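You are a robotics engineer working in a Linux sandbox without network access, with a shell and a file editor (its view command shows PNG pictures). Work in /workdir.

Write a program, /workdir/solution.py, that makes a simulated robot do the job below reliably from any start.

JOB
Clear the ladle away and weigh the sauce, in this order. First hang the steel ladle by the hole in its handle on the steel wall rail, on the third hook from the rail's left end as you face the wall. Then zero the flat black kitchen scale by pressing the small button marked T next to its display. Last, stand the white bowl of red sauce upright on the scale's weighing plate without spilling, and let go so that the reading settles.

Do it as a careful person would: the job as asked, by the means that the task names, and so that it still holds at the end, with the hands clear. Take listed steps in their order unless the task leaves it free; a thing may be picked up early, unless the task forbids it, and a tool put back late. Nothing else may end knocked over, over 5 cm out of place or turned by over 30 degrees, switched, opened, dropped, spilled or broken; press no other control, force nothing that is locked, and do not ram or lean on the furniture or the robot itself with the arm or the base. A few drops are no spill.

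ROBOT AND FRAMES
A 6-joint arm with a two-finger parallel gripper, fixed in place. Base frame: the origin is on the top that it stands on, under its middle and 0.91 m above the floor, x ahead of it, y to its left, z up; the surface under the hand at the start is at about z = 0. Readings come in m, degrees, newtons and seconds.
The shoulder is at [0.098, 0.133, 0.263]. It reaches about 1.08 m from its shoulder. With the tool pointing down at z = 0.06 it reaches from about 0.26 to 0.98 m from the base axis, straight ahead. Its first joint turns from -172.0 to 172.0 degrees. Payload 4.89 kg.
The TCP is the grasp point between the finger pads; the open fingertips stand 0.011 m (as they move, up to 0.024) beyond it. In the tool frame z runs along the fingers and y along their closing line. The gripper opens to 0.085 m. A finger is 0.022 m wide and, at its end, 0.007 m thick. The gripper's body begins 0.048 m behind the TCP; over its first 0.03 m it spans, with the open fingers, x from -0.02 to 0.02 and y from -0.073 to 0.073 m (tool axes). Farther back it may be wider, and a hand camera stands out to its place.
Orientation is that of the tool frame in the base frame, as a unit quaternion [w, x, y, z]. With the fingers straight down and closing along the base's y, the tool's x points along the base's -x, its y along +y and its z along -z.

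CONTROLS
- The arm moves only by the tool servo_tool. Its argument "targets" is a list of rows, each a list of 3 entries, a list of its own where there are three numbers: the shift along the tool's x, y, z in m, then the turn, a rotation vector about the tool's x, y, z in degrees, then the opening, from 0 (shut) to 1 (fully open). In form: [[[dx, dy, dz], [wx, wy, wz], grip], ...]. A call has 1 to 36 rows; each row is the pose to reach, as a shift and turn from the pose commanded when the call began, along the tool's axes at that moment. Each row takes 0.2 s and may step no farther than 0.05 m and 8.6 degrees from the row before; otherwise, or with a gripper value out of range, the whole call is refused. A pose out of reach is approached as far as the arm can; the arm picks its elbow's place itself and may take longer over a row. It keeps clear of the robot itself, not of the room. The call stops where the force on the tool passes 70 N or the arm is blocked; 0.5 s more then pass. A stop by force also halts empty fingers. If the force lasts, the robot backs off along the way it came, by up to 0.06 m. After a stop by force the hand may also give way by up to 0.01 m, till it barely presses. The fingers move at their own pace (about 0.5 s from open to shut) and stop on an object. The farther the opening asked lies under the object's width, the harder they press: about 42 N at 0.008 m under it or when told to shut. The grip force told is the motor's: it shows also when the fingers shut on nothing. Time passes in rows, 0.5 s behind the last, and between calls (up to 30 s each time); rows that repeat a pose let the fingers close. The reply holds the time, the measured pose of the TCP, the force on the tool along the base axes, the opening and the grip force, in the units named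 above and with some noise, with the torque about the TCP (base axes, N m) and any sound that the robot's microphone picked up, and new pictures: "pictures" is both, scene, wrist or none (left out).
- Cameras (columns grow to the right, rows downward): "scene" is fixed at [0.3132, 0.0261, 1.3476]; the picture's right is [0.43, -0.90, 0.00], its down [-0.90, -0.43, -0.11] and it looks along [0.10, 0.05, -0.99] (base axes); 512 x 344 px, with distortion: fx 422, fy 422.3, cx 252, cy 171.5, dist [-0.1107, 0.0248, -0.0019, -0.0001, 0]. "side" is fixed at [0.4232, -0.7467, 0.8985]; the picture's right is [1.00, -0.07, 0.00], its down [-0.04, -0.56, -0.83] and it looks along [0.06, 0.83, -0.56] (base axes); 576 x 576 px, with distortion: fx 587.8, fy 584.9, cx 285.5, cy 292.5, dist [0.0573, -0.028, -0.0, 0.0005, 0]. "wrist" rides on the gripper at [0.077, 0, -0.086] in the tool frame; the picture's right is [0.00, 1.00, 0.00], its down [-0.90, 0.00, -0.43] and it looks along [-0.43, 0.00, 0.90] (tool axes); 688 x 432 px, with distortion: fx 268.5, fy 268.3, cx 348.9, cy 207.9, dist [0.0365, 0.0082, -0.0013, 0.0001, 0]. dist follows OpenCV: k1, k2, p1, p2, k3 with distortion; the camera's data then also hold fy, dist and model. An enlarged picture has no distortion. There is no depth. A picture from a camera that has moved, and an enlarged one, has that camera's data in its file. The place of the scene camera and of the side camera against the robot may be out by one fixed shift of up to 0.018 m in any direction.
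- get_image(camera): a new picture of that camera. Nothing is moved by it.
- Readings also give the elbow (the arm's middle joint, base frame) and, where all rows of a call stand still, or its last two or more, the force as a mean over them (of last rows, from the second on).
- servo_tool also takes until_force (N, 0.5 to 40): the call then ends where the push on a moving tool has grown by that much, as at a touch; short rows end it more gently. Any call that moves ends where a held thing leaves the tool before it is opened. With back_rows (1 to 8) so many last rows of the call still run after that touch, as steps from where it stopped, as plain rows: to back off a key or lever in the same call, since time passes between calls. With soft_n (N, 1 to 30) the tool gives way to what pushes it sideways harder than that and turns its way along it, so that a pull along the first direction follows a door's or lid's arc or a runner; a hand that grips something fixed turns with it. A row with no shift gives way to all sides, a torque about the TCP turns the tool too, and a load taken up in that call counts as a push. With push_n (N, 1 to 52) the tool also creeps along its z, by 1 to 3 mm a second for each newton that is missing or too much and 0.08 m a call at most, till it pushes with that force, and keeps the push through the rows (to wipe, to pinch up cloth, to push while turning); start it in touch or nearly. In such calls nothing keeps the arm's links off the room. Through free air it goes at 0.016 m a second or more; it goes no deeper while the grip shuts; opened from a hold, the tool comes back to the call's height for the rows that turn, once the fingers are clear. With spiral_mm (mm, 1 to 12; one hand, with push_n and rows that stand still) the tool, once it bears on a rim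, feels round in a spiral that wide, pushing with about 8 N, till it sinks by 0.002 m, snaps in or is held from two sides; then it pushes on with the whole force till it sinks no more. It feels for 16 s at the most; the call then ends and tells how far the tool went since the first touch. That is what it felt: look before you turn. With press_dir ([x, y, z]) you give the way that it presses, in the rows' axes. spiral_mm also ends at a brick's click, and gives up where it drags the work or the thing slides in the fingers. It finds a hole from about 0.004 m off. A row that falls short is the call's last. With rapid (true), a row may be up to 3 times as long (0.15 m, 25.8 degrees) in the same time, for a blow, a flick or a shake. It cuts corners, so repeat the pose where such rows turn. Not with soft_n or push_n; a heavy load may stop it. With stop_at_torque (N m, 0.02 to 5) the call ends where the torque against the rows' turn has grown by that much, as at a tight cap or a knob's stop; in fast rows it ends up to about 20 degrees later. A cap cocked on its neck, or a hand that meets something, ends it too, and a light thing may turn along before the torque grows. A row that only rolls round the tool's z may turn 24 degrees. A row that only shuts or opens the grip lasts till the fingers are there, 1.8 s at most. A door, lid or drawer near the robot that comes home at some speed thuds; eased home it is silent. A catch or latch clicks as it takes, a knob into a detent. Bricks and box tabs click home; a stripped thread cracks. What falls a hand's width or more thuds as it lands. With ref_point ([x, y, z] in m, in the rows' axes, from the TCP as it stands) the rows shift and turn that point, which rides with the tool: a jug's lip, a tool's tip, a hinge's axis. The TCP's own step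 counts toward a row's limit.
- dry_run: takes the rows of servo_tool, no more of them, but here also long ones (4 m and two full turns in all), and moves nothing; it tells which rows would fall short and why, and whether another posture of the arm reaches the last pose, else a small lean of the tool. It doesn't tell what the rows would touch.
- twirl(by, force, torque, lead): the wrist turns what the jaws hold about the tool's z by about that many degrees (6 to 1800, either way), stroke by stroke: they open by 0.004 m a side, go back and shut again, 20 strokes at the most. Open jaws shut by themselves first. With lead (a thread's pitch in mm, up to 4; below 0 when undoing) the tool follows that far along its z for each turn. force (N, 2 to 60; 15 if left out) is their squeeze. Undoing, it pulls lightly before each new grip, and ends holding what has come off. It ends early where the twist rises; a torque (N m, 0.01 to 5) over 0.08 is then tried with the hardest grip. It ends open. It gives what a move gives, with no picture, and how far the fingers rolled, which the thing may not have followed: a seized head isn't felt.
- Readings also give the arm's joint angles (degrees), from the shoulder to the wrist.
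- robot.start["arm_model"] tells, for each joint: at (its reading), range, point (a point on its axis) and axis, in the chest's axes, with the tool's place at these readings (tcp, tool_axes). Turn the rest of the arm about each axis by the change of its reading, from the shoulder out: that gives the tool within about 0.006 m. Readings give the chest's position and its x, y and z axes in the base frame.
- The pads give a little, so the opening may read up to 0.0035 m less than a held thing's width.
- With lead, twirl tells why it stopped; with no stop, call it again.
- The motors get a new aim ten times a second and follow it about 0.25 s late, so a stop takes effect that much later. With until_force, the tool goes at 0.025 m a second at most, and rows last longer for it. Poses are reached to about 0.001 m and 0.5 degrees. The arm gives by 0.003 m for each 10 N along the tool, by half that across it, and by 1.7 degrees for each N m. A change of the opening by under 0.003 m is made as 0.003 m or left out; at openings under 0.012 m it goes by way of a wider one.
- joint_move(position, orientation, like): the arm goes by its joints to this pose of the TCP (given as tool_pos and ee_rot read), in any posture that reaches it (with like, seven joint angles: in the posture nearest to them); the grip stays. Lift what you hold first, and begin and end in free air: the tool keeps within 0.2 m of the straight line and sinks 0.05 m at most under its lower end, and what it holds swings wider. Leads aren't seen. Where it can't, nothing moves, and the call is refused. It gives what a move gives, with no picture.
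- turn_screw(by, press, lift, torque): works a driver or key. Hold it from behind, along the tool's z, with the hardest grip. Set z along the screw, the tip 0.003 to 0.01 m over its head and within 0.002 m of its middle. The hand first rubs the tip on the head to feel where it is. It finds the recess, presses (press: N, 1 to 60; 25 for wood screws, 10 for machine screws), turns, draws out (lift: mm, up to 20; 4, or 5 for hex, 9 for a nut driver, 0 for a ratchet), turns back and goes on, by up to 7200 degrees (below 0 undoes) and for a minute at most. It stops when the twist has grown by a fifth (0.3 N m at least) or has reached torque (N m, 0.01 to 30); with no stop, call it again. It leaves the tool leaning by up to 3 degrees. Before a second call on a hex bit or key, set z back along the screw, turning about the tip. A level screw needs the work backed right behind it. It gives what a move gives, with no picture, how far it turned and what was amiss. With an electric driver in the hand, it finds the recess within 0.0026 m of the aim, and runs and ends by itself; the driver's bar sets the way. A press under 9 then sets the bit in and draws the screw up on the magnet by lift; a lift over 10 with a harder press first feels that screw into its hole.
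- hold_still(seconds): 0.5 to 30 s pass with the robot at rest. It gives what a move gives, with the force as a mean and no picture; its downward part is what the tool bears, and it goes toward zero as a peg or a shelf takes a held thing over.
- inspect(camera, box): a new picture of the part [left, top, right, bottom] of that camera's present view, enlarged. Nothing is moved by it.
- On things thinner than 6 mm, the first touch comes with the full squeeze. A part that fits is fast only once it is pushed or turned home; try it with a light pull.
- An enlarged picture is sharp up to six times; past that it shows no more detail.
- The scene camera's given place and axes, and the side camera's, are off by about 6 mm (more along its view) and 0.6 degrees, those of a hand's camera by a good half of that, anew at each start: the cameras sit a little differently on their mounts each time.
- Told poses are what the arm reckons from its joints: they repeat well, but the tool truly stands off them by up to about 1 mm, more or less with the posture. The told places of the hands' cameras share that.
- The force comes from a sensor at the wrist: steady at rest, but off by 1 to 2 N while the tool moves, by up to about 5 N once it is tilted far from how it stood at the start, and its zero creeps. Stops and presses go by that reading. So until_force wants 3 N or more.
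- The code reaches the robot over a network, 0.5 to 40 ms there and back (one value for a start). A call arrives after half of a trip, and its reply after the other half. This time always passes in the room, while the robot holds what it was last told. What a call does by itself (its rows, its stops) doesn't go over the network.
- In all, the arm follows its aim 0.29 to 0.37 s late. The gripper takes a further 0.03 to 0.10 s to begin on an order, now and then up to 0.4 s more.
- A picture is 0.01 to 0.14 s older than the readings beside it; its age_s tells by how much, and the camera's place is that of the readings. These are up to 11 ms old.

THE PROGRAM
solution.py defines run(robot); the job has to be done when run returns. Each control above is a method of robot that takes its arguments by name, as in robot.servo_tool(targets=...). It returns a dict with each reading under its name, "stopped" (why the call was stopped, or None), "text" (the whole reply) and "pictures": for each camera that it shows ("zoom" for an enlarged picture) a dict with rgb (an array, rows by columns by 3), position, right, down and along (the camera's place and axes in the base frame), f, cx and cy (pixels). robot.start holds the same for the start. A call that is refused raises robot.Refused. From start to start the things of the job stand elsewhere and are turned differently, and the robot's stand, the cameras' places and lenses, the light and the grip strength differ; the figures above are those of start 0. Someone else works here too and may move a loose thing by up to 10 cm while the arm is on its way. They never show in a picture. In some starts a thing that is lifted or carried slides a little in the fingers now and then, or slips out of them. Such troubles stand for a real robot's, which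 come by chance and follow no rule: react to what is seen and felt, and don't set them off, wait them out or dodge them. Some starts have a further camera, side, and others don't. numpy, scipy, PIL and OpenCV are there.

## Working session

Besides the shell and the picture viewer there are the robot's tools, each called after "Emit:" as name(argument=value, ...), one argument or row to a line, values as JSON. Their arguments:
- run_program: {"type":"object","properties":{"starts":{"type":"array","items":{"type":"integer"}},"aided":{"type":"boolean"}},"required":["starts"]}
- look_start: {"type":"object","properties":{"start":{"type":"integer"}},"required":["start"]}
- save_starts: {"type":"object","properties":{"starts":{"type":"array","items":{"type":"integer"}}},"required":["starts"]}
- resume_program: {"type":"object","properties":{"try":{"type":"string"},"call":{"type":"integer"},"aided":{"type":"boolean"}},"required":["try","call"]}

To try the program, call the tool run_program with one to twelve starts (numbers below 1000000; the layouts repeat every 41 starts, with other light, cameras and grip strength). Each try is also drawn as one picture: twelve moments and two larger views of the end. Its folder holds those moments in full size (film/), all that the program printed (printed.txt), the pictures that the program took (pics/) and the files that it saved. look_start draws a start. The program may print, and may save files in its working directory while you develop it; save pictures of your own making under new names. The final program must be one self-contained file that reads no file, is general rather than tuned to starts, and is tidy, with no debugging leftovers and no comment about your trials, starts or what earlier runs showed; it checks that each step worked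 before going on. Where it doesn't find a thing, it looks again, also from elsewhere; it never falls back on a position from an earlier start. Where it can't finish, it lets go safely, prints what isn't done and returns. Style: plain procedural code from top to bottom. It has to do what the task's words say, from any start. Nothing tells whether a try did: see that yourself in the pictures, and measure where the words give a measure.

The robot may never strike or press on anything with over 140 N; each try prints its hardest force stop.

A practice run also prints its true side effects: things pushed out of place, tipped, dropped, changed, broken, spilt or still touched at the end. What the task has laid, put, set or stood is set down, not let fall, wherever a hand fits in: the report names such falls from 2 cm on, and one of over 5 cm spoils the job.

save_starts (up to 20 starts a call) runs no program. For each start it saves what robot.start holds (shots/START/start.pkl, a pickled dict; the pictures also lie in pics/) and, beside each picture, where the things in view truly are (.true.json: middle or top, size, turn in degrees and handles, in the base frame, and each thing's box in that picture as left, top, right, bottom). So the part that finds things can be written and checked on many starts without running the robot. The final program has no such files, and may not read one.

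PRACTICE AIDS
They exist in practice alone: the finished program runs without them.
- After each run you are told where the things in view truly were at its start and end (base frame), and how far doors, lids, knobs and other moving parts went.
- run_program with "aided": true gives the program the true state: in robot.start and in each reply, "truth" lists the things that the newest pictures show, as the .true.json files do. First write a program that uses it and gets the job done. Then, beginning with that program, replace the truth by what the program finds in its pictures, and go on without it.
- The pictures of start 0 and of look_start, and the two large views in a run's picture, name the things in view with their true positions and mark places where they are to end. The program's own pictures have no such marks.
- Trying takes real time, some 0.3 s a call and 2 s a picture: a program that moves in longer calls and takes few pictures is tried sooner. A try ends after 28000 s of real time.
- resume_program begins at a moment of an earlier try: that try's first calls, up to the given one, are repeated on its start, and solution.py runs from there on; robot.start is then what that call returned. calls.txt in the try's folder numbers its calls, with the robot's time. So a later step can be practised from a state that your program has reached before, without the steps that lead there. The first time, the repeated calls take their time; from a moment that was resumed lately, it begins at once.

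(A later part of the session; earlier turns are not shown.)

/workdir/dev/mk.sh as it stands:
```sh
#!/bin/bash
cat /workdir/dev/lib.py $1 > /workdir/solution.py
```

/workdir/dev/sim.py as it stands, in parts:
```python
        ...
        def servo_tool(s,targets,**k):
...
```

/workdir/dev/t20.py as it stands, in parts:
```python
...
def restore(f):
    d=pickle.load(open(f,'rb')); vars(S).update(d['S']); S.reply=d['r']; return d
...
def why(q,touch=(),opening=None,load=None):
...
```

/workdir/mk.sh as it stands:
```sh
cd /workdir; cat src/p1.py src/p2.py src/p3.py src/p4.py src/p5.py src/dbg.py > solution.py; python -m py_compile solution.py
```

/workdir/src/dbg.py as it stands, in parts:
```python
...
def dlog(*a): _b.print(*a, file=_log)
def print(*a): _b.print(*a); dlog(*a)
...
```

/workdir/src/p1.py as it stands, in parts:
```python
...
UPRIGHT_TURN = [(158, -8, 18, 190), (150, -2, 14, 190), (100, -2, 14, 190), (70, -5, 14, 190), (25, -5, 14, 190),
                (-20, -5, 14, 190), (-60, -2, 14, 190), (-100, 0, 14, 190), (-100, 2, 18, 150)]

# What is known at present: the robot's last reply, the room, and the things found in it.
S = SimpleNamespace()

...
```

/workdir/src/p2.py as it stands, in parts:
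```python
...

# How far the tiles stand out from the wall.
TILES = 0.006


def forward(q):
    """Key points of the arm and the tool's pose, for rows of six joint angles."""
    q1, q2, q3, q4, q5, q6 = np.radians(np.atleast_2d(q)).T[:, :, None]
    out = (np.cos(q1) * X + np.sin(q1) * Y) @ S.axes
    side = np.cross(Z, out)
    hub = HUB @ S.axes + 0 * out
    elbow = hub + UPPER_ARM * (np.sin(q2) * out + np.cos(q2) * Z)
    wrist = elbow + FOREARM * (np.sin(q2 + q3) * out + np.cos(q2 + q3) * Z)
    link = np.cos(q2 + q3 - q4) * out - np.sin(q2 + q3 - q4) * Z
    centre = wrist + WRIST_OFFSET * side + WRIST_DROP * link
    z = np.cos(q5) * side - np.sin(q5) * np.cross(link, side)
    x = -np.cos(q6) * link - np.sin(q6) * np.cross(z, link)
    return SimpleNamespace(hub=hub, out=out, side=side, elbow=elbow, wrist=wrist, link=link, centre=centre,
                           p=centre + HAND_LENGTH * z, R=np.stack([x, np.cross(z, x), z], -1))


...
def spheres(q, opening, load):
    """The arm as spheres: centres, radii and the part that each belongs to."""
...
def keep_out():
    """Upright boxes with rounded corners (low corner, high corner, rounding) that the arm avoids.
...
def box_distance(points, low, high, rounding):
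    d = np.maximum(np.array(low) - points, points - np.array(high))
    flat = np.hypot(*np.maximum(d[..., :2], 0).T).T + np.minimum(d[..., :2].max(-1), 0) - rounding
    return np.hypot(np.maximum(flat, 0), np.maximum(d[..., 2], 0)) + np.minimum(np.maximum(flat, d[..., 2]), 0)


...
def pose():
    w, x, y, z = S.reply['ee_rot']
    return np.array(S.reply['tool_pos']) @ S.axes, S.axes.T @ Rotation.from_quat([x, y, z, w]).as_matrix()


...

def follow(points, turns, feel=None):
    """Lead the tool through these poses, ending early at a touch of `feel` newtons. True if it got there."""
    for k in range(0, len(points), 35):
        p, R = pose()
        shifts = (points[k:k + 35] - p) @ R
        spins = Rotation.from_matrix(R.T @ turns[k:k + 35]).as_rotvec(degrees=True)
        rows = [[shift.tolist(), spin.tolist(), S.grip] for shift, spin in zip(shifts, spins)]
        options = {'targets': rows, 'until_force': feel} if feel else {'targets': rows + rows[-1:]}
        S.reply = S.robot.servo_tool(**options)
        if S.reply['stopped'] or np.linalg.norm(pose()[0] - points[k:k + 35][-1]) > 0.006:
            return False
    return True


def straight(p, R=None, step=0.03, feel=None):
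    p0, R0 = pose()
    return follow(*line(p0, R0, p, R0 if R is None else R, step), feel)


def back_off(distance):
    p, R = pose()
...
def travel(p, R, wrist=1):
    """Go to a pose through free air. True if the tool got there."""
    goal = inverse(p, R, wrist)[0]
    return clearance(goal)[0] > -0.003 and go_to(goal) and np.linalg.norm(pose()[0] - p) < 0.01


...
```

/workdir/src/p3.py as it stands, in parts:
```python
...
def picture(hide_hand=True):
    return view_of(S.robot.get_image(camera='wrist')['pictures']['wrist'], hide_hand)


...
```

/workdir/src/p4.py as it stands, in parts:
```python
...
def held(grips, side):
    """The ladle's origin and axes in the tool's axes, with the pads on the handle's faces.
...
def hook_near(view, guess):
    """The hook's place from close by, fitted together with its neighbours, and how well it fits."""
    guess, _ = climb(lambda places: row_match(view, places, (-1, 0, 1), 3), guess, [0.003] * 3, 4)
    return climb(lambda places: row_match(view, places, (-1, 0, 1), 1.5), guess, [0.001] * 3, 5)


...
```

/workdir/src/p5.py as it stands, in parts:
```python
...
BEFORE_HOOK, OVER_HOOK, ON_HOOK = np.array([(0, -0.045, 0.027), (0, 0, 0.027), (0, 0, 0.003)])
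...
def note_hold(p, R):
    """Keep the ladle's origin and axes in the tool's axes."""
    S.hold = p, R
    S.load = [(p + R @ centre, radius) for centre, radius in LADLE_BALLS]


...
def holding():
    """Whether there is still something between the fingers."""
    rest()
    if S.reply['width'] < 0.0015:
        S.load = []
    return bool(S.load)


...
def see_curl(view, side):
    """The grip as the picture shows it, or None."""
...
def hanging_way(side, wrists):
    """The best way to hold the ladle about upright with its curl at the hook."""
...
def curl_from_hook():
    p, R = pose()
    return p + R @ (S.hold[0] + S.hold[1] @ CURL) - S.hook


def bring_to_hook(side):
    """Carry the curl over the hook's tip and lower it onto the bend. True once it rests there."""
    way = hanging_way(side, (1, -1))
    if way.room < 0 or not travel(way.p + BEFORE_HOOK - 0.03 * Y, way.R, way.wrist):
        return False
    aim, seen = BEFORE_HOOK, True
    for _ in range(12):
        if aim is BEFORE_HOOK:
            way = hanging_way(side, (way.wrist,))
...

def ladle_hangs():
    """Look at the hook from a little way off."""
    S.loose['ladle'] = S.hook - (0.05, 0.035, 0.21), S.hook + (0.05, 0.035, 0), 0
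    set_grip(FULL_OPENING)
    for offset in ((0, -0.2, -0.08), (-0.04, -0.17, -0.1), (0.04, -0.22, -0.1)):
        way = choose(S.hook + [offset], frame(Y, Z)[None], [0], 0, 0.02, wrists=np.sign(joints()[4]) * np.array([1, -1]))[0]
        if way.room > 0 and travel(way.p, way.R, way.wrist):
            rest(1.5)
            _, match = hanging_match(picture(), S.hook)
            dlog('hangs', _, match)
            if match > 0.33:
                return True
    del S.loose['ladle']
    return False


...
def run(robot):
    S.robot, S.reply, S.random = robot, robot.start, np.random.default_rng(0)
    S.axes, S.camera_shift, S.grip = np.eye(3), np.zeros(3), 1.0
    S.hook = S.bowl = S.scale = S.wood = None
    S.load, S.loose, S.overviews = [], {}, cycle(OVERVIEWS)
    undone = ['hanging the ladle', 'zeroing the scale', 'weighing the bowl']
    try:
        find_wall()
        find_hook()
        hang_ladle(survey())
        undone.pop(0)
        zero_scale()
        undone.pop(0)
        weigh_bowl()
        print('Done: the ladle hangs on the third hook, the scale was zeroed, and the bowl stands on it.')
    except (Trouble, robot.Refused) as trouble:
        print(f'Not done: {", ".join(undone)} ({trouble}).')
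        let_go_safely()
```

```bash
cd /workdir/dev; cat > t51.py <<'E'
from t20 import *
import re
run,pk,t0,t1=sys.argv[1],sys.argv[2],float(sys.argv[3]),float(sys.argv[4])
d=restore(f'/workdir/runs/{run}/v{pk}.pkl')
if len(sys.argv)>5:
    g=np.array(eval(sys.argv[5])); side=1 if g[1]>0 else -1
    p,R=held(g,side); note_hold(p[0],R[0])
prev=None
for l in open(f'/workdir/runs/{run}/log.txt'):
    m=re.match(r'  (servo|joint) t=(\d+) \[(.*?)\] \[(.*?)\] w ([\d.]+)',l)
    if not m: continue
    q=np.delete(np.array(m[4].split(),float),2); t=float(m[2])
    if prev is not None and t0<=t<=t1:
        qs=np.linspace(prev,q,40)
        c,r,parts=spheres(qs,float(m[5]),S.load)
        b=box_distance(c,*keep_out()['blender'])-r
        print(t,q,why(qs,opening=float(m[5])),'| blender %.3f %s z=%.2f'%(b.min(),parts[b.min(0).argmin()],c[b.min(1).argmin(),b.min(0).argmin(),2]))
    prev=q
E
python t51.py 037_start149 21 207 234 "[0.0551,-0.0145,-0.0024,18.0272,12.8753]"; echo; python t51.py 037_start149 18 155 186;  echo; python t51.py 037_start149 06 66 90 "[0.0565,-0.0141,-0.0016,14.7826,12.2047]"; grep -n "t=6[0-9]" ../runs/037_start106/log.txt | cut -c1-200
```

```text
207.0 [  6.  25. 119. 131. 105. 133.] -0.015 counter/load | blender 0.053 wrist z=0.29
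210.0 [  6.  19. 117. 123. 105. 133.] -0.010 over the bowl/load | blender 0.052 wrist z=0.34
214.0 [  8.  10. 122. 141.  88.  84.] -0.010 over the bowl/load | blender 0.048 load z=0.15
215.0 [ -3.  12. 134. 148.  84.  58.] 0.027 scale/load | blender 0.048 load z=0.15
218.0 [-16.  10. 125. 158.  60.  40.] 0.026 scale/load | blender 0.027 load z=0.19
220.0 [-34.  24. 113. 165.  28.  13.] 0.031 blender/load | blender 0.031 load z=0.23
225.0 [-43.  24. 131. 225.  15. -83.] 0.041 cupboard/elbow | blender 0.051 load z=0.41
226.0 [-43.  24. 131. 224. -15. -84.] 0.042 cupboard/elbow | blender 0.062 load z=0.38
229.0 [ -48.   24.  139.  252.  -13. -126.] 0.042 cupboard/elbow | blender 0.140 load z=0.40
232.0 [ -31.    2.  127.  240.  -38. -149.] 0.009 cupboard/hand | blender 0.168 load z=0.29
233.0 [ -30.    2.  126.  241.  -37. -149.] 0.008 cupboard/hand | blender 0.263 load z=0.36

155.0 [ -25.   10.  126.  240.  -36. -122.] 0.029 rail/load | blender 0.240 hand z=0.45
160.0 [ -42.   18.  149.  182.  -55. -123.] 0.028 over the bowl/load | blender 0.214 hand z=0.47
162.0 [ -15.   18.  153.  179.  -53. -119.] 0.028 over the bowl/load | blender 0.182 hand z=0.38
164.0 [  11.   26.  144.  144.  -85. -146.] 0.031 cupboard/load | blender 0.143 load z=0.41
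168.0 [ -22.   17.  134.   41.  -82. -133.] 0.032 rail/elbow | blender 0.033 load z=0.27
170.0 [   2.   18.  130.   -8.  -98. -137.] 0.039 counter/load | blender 0.133 load z=0.11
173.0 [   2.   18.  129.   -8.  -98. -137.] 0.043 counter/load | blender 0.146 load z=0.08
177.0 [ -4.  22. 122.  14. -48. -93.] -0.019 blender/load | blender -0.019 load z=0.11
179.0 [-15.  19. 134.  55. -15. -61.] -0.023 blender/load | blender -0.023 load z=0.13
180.0 [-15.  19. 134.  55.  15. -61.] -0.030 wall/load | blender 0.011 load z=0.18
182.0 [-27.  16. 146.  96.  50. -28.] -0.030 wall/load | blender 0.168 load z=0.20
185.0 [ -6.  -3. 135. 132.  90.  24.] -0.003 counter/load | blender 0.120 load z=0.13

66.0 [ 14.   8. 150. 156. 102. 101.] -0.023 counter/load | blender 0.272 wrist z=0.27
68.0 [ 14.  -3. 147. 142. 102. 101.] 0.026 shelf/elbow | blender 0.272 hand z=0.18
76.0 [-44. -15. 154. 232.  22. -48.] 0.027 shelf/elbow | blender 0.039 load z=0.40
78.0 [-45.   5. 148. 211.  15. -67.] 0.031 rail/load | blender 0.112 load z=0.45
80.0 [-45.   4. 148. 208. -15. -69.] 0.040 cupboard/load | blender 0.112 load z=0.45
81.0 [-45.  15. 145. 196. -12. -80.] 0.040 cupboard/load | blender 0.150 load z=0.37
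85.0 [ -40.    0.  139.  232.  -42. -128.] 0.039 cupboard/hand | blender 0.149 load z=0.39
88.0 [ -32.    1.  129.  238.  -37. -154.] 0.010 cupboard/hand | blender 0.264 load z=0.37
89.0 [ -27.    1.  129.  240.  -32. -150.] 0.010 cupboard/hand | blender 0.264 load z=0.37
33:  servo t=60 [0.408 0.195 0.028] [ 12  34   0 150 204  94  13] w 0.0034 F [-1.6, 0.9, 1.1]  
34:  servo t=62 [0.407 0.195 0.079] [ 12  20   0 151 191  94  13] w 0.0034 F [-1.0, 1.1, -0.7]  
37:  servo t=64 [0.408 0.196 0.129] [ 13   7   0 150 176  94  13] w 0.0034 F [-1.0, 1.2, -0.4]  
39:  servo t=67 [0.355 0.222 0.317] [-11 -24   0 132  93  55  39] w 0.0034 F [2.4, 1.8, -2.1]  
40:  servo t=69 [0.397 0.247 0.492] [-21 -26   0 117  58  27  40] w 0.0 F [2.2, 1.6, -1.0]  ['heard: thud']
42:  servo t=69 [0.397 0.249 0.491] [-20 -26   0 117  59  27  40] w 0.0 F [3.1, 2.2, -0.2] stopped in row 1: the held thing left the tool; the commanded pose is now the measured one 
```

View /workdir/runs/037_start149/film.png

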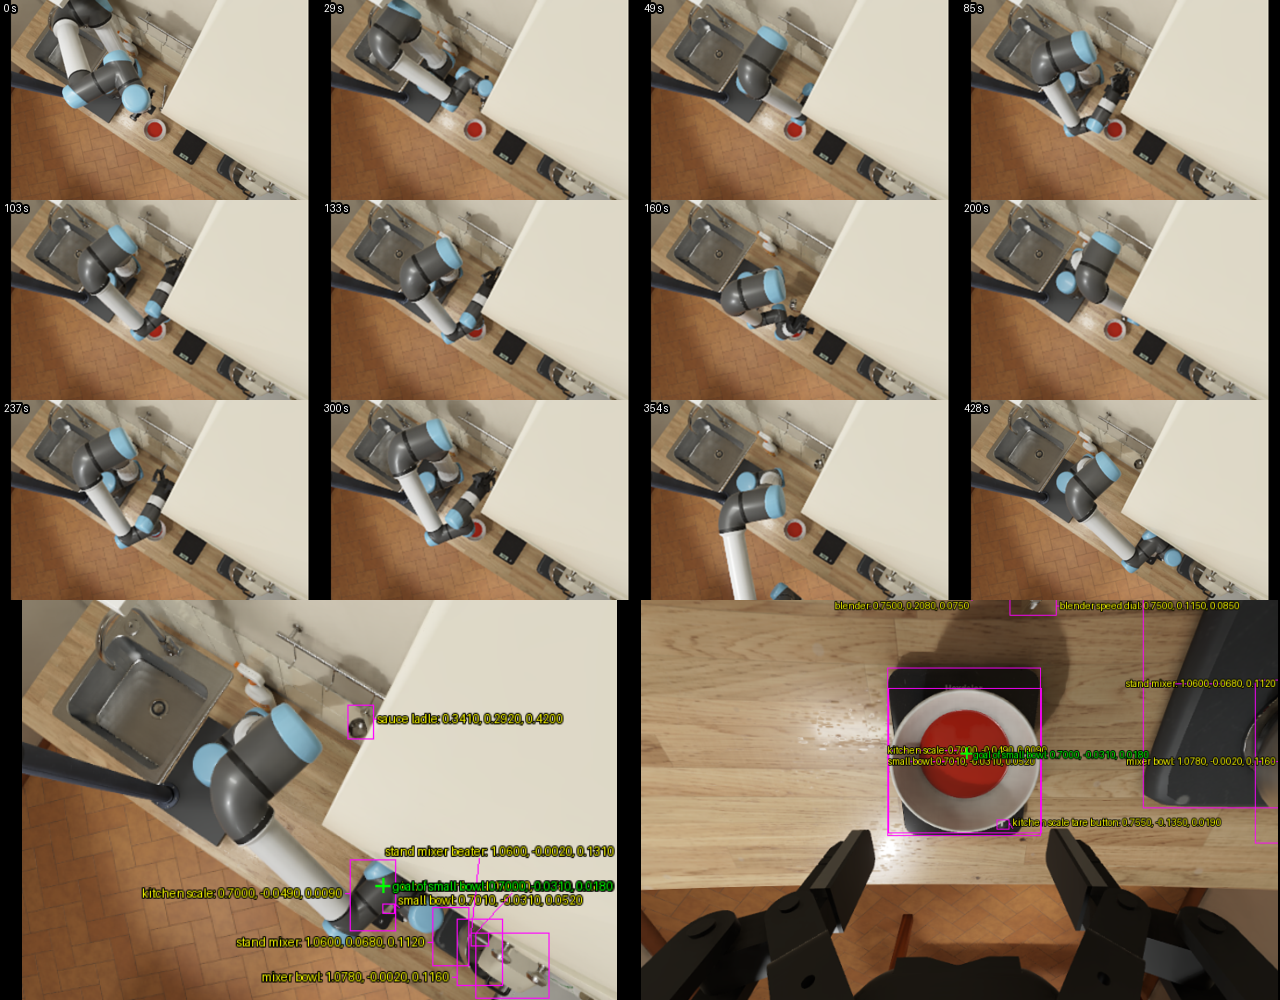

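```bash
cd /workdir; cat runs/*/log.txt | grep -o "stopped in row.*\|row [0-9]* f.*" | sed 's/[0-9]\+/N/g' | cut -c1-90 | sort | uniq -c | sort -rn | head -20
python - <<'E'
import re
p=open('src/p5.py').read()
old=p[p.index("def bring_to_hook(side):"):p.index("def ladle_hangs():")]
new='''def draw_off_hook():
    """Lift the curl over the hook's tip and draw it back. True if it came free; if it is caught, it is lowered again."""
    for lift in (0, 0.004, 0.008):
        straight(pose()[0] + max(OVER_HOOK[2] + lift - curl_from_hook()[2], 0) * Z, step=0.005, feel=6)
        straight(pose()[0] - (0.08 + curl_from_hook()[1]) * Y, step=0.01, feel=6)
        if curl_from_hook()[1] < -0.04:
            return True
    straight(pose()[0] + (ON_HOOK[2] - curl_from_hook()[2]) * Z, step=0.005, feel=6)
    return False


def bring_to_hook(side):
    """Carry the curl over the hook's tip and lower it onto the bend. True if it should be on the hook now."""
    way = hanging_way(side, (1, -1))
    if way.room < 0 or not travel(way.p + BEFORE_HOOK - 0.03 * Y, way.R, way.wrist):
        return False
    aim, seen = BEFORE_HOOK, True
    for _ in range(12):
        if aim is BEFORE_HOOK:
            way = hanging_way(side, (way.wrist,))
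            if way.room < -0.003:
                break
            straight(way.p + aim, way.R, 0.01, feel=6)
        else:
            straight(pose()[0] + aim - curl_from_hook(), step=0.005, feel=6)
        if not holding():
            return aim is not BEFORE_HOOK
        view = picture()
        hook, match = hook_near(view, S.hook)
        dlog('hook', hook - S.hook, match)
        if aim is BEFORE_HOOK and match > 0.15 and np.linalg.norm(hook - S.hook) < 0.008:
            S.hook = S.hook + (hook - S.hook) * (1, 1, 0.5)
        seen_before, seen = seen, see_curl(view, side) is not None
        off = curl_from_hook()
        over_bend = np.abs(off[:2]).max() < 0.0045 and off[2] > -0.006
        if aim is ON_HOOK and over_bend and (off[2] < 0.012 or not seen):
            return True
        if not seen and not seen_before:
            break
        if not seen:
            aim = BEFORE_HOOK
        elif aim is BEFORE_HOOK:
            aim = OVER_HOOK if np.linalg.norm(off - BEFORE_HOOK) < 0.008 else BEFORE_HOOK
        else:
            aim = ON_HOOK if over_bend else OVER_HOOK if aim is ON_HOOK or off[1] > -0.008 else BEFORE_HOOK
    return not draw_off_hook()


'''
p=p.replace(old,new)
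open('src/p5.py','w').write(p)
E
cat runs/0[23]*/log.txt | grep -B3 -A0 "^curl" | grep "^curl" | awk '{print}' | wc -l
```

```text
    170 stopped in row N: the force on the tool changed by as much as was asked; the commanded pos
     40 stopped in row N: the held thing left the tool; the commanded pose is now the measured one
      8 stopped in row N: the arm was blocked (upper arm on something outside); the commanded pose
      7 stopped in row N: the force on the tool passed its limit at N N (the readings are from aft
      1 stopped in row N: the arm was blocked; the commanded pose is now the measured one 
415
```

```bash
cd /workdir; grep -l "arm was blocked" runs/*/log.txt; python - <<'E'
p=open('src/p2.py').read()
old=p[p.index("def follow(points"):p.index("def straight(")]
new='''def follow(points, turns, feel=None):
    """Lead the tool through these poses, ending early at a touch of `feel` newtons. True if it got there.

    Once the arm has bumped into something, it feels its way on every move.
    """
    feel = feel or 25 * S.bumped
    for k in range(0, len(points), 35):
        p, R = pose()
        shifts = (points[k:k + 35] - p) @ R
        spins = Rotation.from_matrix(R.T @ turns[k:k + 35]).as_rotvec(degrees=True)
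        rows = [[shift.tolist(), spin.tolist(), S.grip] for shift, spin in zip(shifts, spins)]
        options = {'targets': rows, 'until_force': feel} if feel else {'targets': rows + rows[-1:]}
        S.reply = S.robot.servo_tool(**options)
        S.bumped |= any(word in str(S.reply['stopped']) for word in ('limit', 'blocked'))
        if S.reply['stopped'] or np.linalg.norm(pose()[0] - points[k:k + 35][-1]) > 0.006:
            return False
    return True


'''
p=p.replace(old,new)
p=p.replace('''# How far the tiles stand out from the wall.
TILES = 0.006


def forward''','''def forward''')
open('src/p2.py','w').write(p)
p=open('src/p1.py').read()
p=p.replace('''
# What is known at present''','''# How far the tiles stand out from the wall.
TILES = 0.006

# What is known at present''').replace("(-100, 2, 18, 150)]\n# How","(-100, 2, 18, 150)]\n\n# How")
open('src/p1.py','w').write(p)
p=open('src/p5.py').read()
p=p.replace("S.axes, S.camera_shift, S.grip = np.eye(3), np.zeros(3), 1.0","S.axes, S.camera_shift, S.grip, S.bumped = np.eye(3), np.zeros(3), 1.0, False")
open('src/p5.py','w').write(p)
E
sed -n 14,36p src/p1.py; sed -n 1,8p src/p2.py; grep -n "S.grip" dev/sim.py mkres.sh src/res.py; cat mkres.sh src/res.py; grep -h "^held bowl" runs/03*/log.txt
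```

```text
runs/024_start0/log.txt
runs/024_start2/log.txt
runs/025_start27/log.txt
runs/025_start33/log.txt
X, Y, Z = np.eye(3)

# The arm and its hand.
HUB = np.array([0.06, 0.0, 0.263])
UPPER_ARM, FOREARM, WRIST_OFFSET, WRIST_DROP, HAND_LENGTH = 0.425, 0.392, 0.134, 0.1, 0.242
JOINT_LOW = np.array([-170, -90, 8, -64, -165, -172])
JOINT_HIGH = np.array([170, 110, 157, 270, 165, 172])
CAMERA = np.array([0.077, 0.0, -0.086])
FULL_OPENING = 0.085
FINGERTIP = 0.0245
STRAIGHT_WRIST = 10
# Past this angle of the first joint the arm leans over backwards; it can come round only upright, by these steps.
LEANING_BACK = 110
UPRIGHT_TURN = [(158, -8, 18, 190), (150, -2, 14, 190), (100, -2, 14, 190), (70, -5, 14, 190), (25, -5, 14, 190),
                (-20, -5, 14, 190), (-60, -2, 14, 190), (-100, 0, 14, 190), (-100, 2, 18, 150)]

# How far the tiles stand out from the wall.
TILES = 0.006

# What is known at present: the robot's last reply, the room, and the things found in it.
S = SimpleNamespace()




# ---------------------------------------------------------------- the arm's model

def forward(q):
    """Key points of the arm and the tool's pose, for rows of six joint angles."""
    q1, q2, q3, q4, q5, q6 = np.radians(np.atleast_2d(q)).T[:, :, None]
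    out = (np.cos(q1) * X + np.sin(q1) * Y) @ S.axes
sh mk.sh; cat src/res.py >> solution.py; cat >> solution.py
def run(robot):
    np.set_printoptions(precision=4, suppress=True, linewidth=200)
    robot = _Spy(robot)
    vars(S).update(_pk.load(open(_FROM, 'rb'))['S'])
    S.robot, S.reply, S.random = robot, robot.hold_still(seconds=0.5), np.random.default_rng(0)
    S.overviews = cycle(OVERVIEWS)
    try: _body()
    except Trouble as t: print('Trouble', t); let_go_safely()
held bowl [ 0.0016  0.0024 -0.0033] 0.42949915420402446 [0.3803]
held bowl [ 0.0005 -0.0078  0.0052] 0.4860334667596535 [0.3489]
held bowl [0.0016 0.0034 0.001 ] 0.45434151100079523 [0.3996]
held bowl [ 0.0013 -0.0051 -0.0018] 0.42578268967127963 [0.2635]
held bowl [ 0.002  -0.0028 -0.0035] 0.48677233471428594 [0.3651]
held bowl [ 0.0029 -0.0036 -0.0073] 0.45187569739764666 [0.2809]
held bowl [-0.0025 -0.0036  0.017 ] 0.4488525468545715 [0.1324]
held bowl [-0.0041 -0.0119  0.0126] 0.4209640892586992 [0.3332]
held bowl [ 0.0014  0.0001 -0.0005] 0.42593564926962446 [0.3839]
held bowl [ 0.0006 -0.0001  0.0011] 0.4684443390709965 [0.4107]
held bowl [0.0009 0.0066 0.0038] 0.4374170555817819 [0.2964]
held bowl [-0.0005  0.0035  0.0052] 0.46325591154436874 [0.3535]
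held bowl [ 0.0026 -0.0043 -0.0042] 0.4345367291568779 [0.4018]
held bowl [ 0.0023 -0.0053 -0.0038] 0.4416933279530606 [0.3506]
held bowl [ 0.0018 -0.0028 -0.0014] 0.44554590737289895 [0.389]
held bowl [ 0.0006 -0.0012  0.0013] 0.4072773971336978 [0.3754]
held bowl [ 0.002  -0.0031 -0.0034] 0.4519901225764807 [0.3752]
held bowl [0.     0.0001 0.0014] 0.4583043172685895 [0.4045]
```

```bash
cd /workdir; python - <<'E'
p=open('src/p2.py').read()
p=p.lstrip('\n'); open('src/p2.py','w').write('\n\n'+p)
E
sed -i 's/    S.overviews = cycle(OVERVIEWS)/    S.overviews, S.bumped = cycle(OVERVIEWS), False/' src/res.py; sh mk.sh; python -c "import ast;ast.parse(open('solution.py').read())"; tail -5 src/p1.py | cat -A | tail -3; head -4 src/p2.py
```

```text
def combinations(*choices):$
    """Rows with one value from each of the choices, in every combination; the first row holds the first values."""$
    return np.stack(np.meshgrid(*choices), -1).reshape(-1, len(choices))$


# ---------------------------------------------------------------- the arm's model
```

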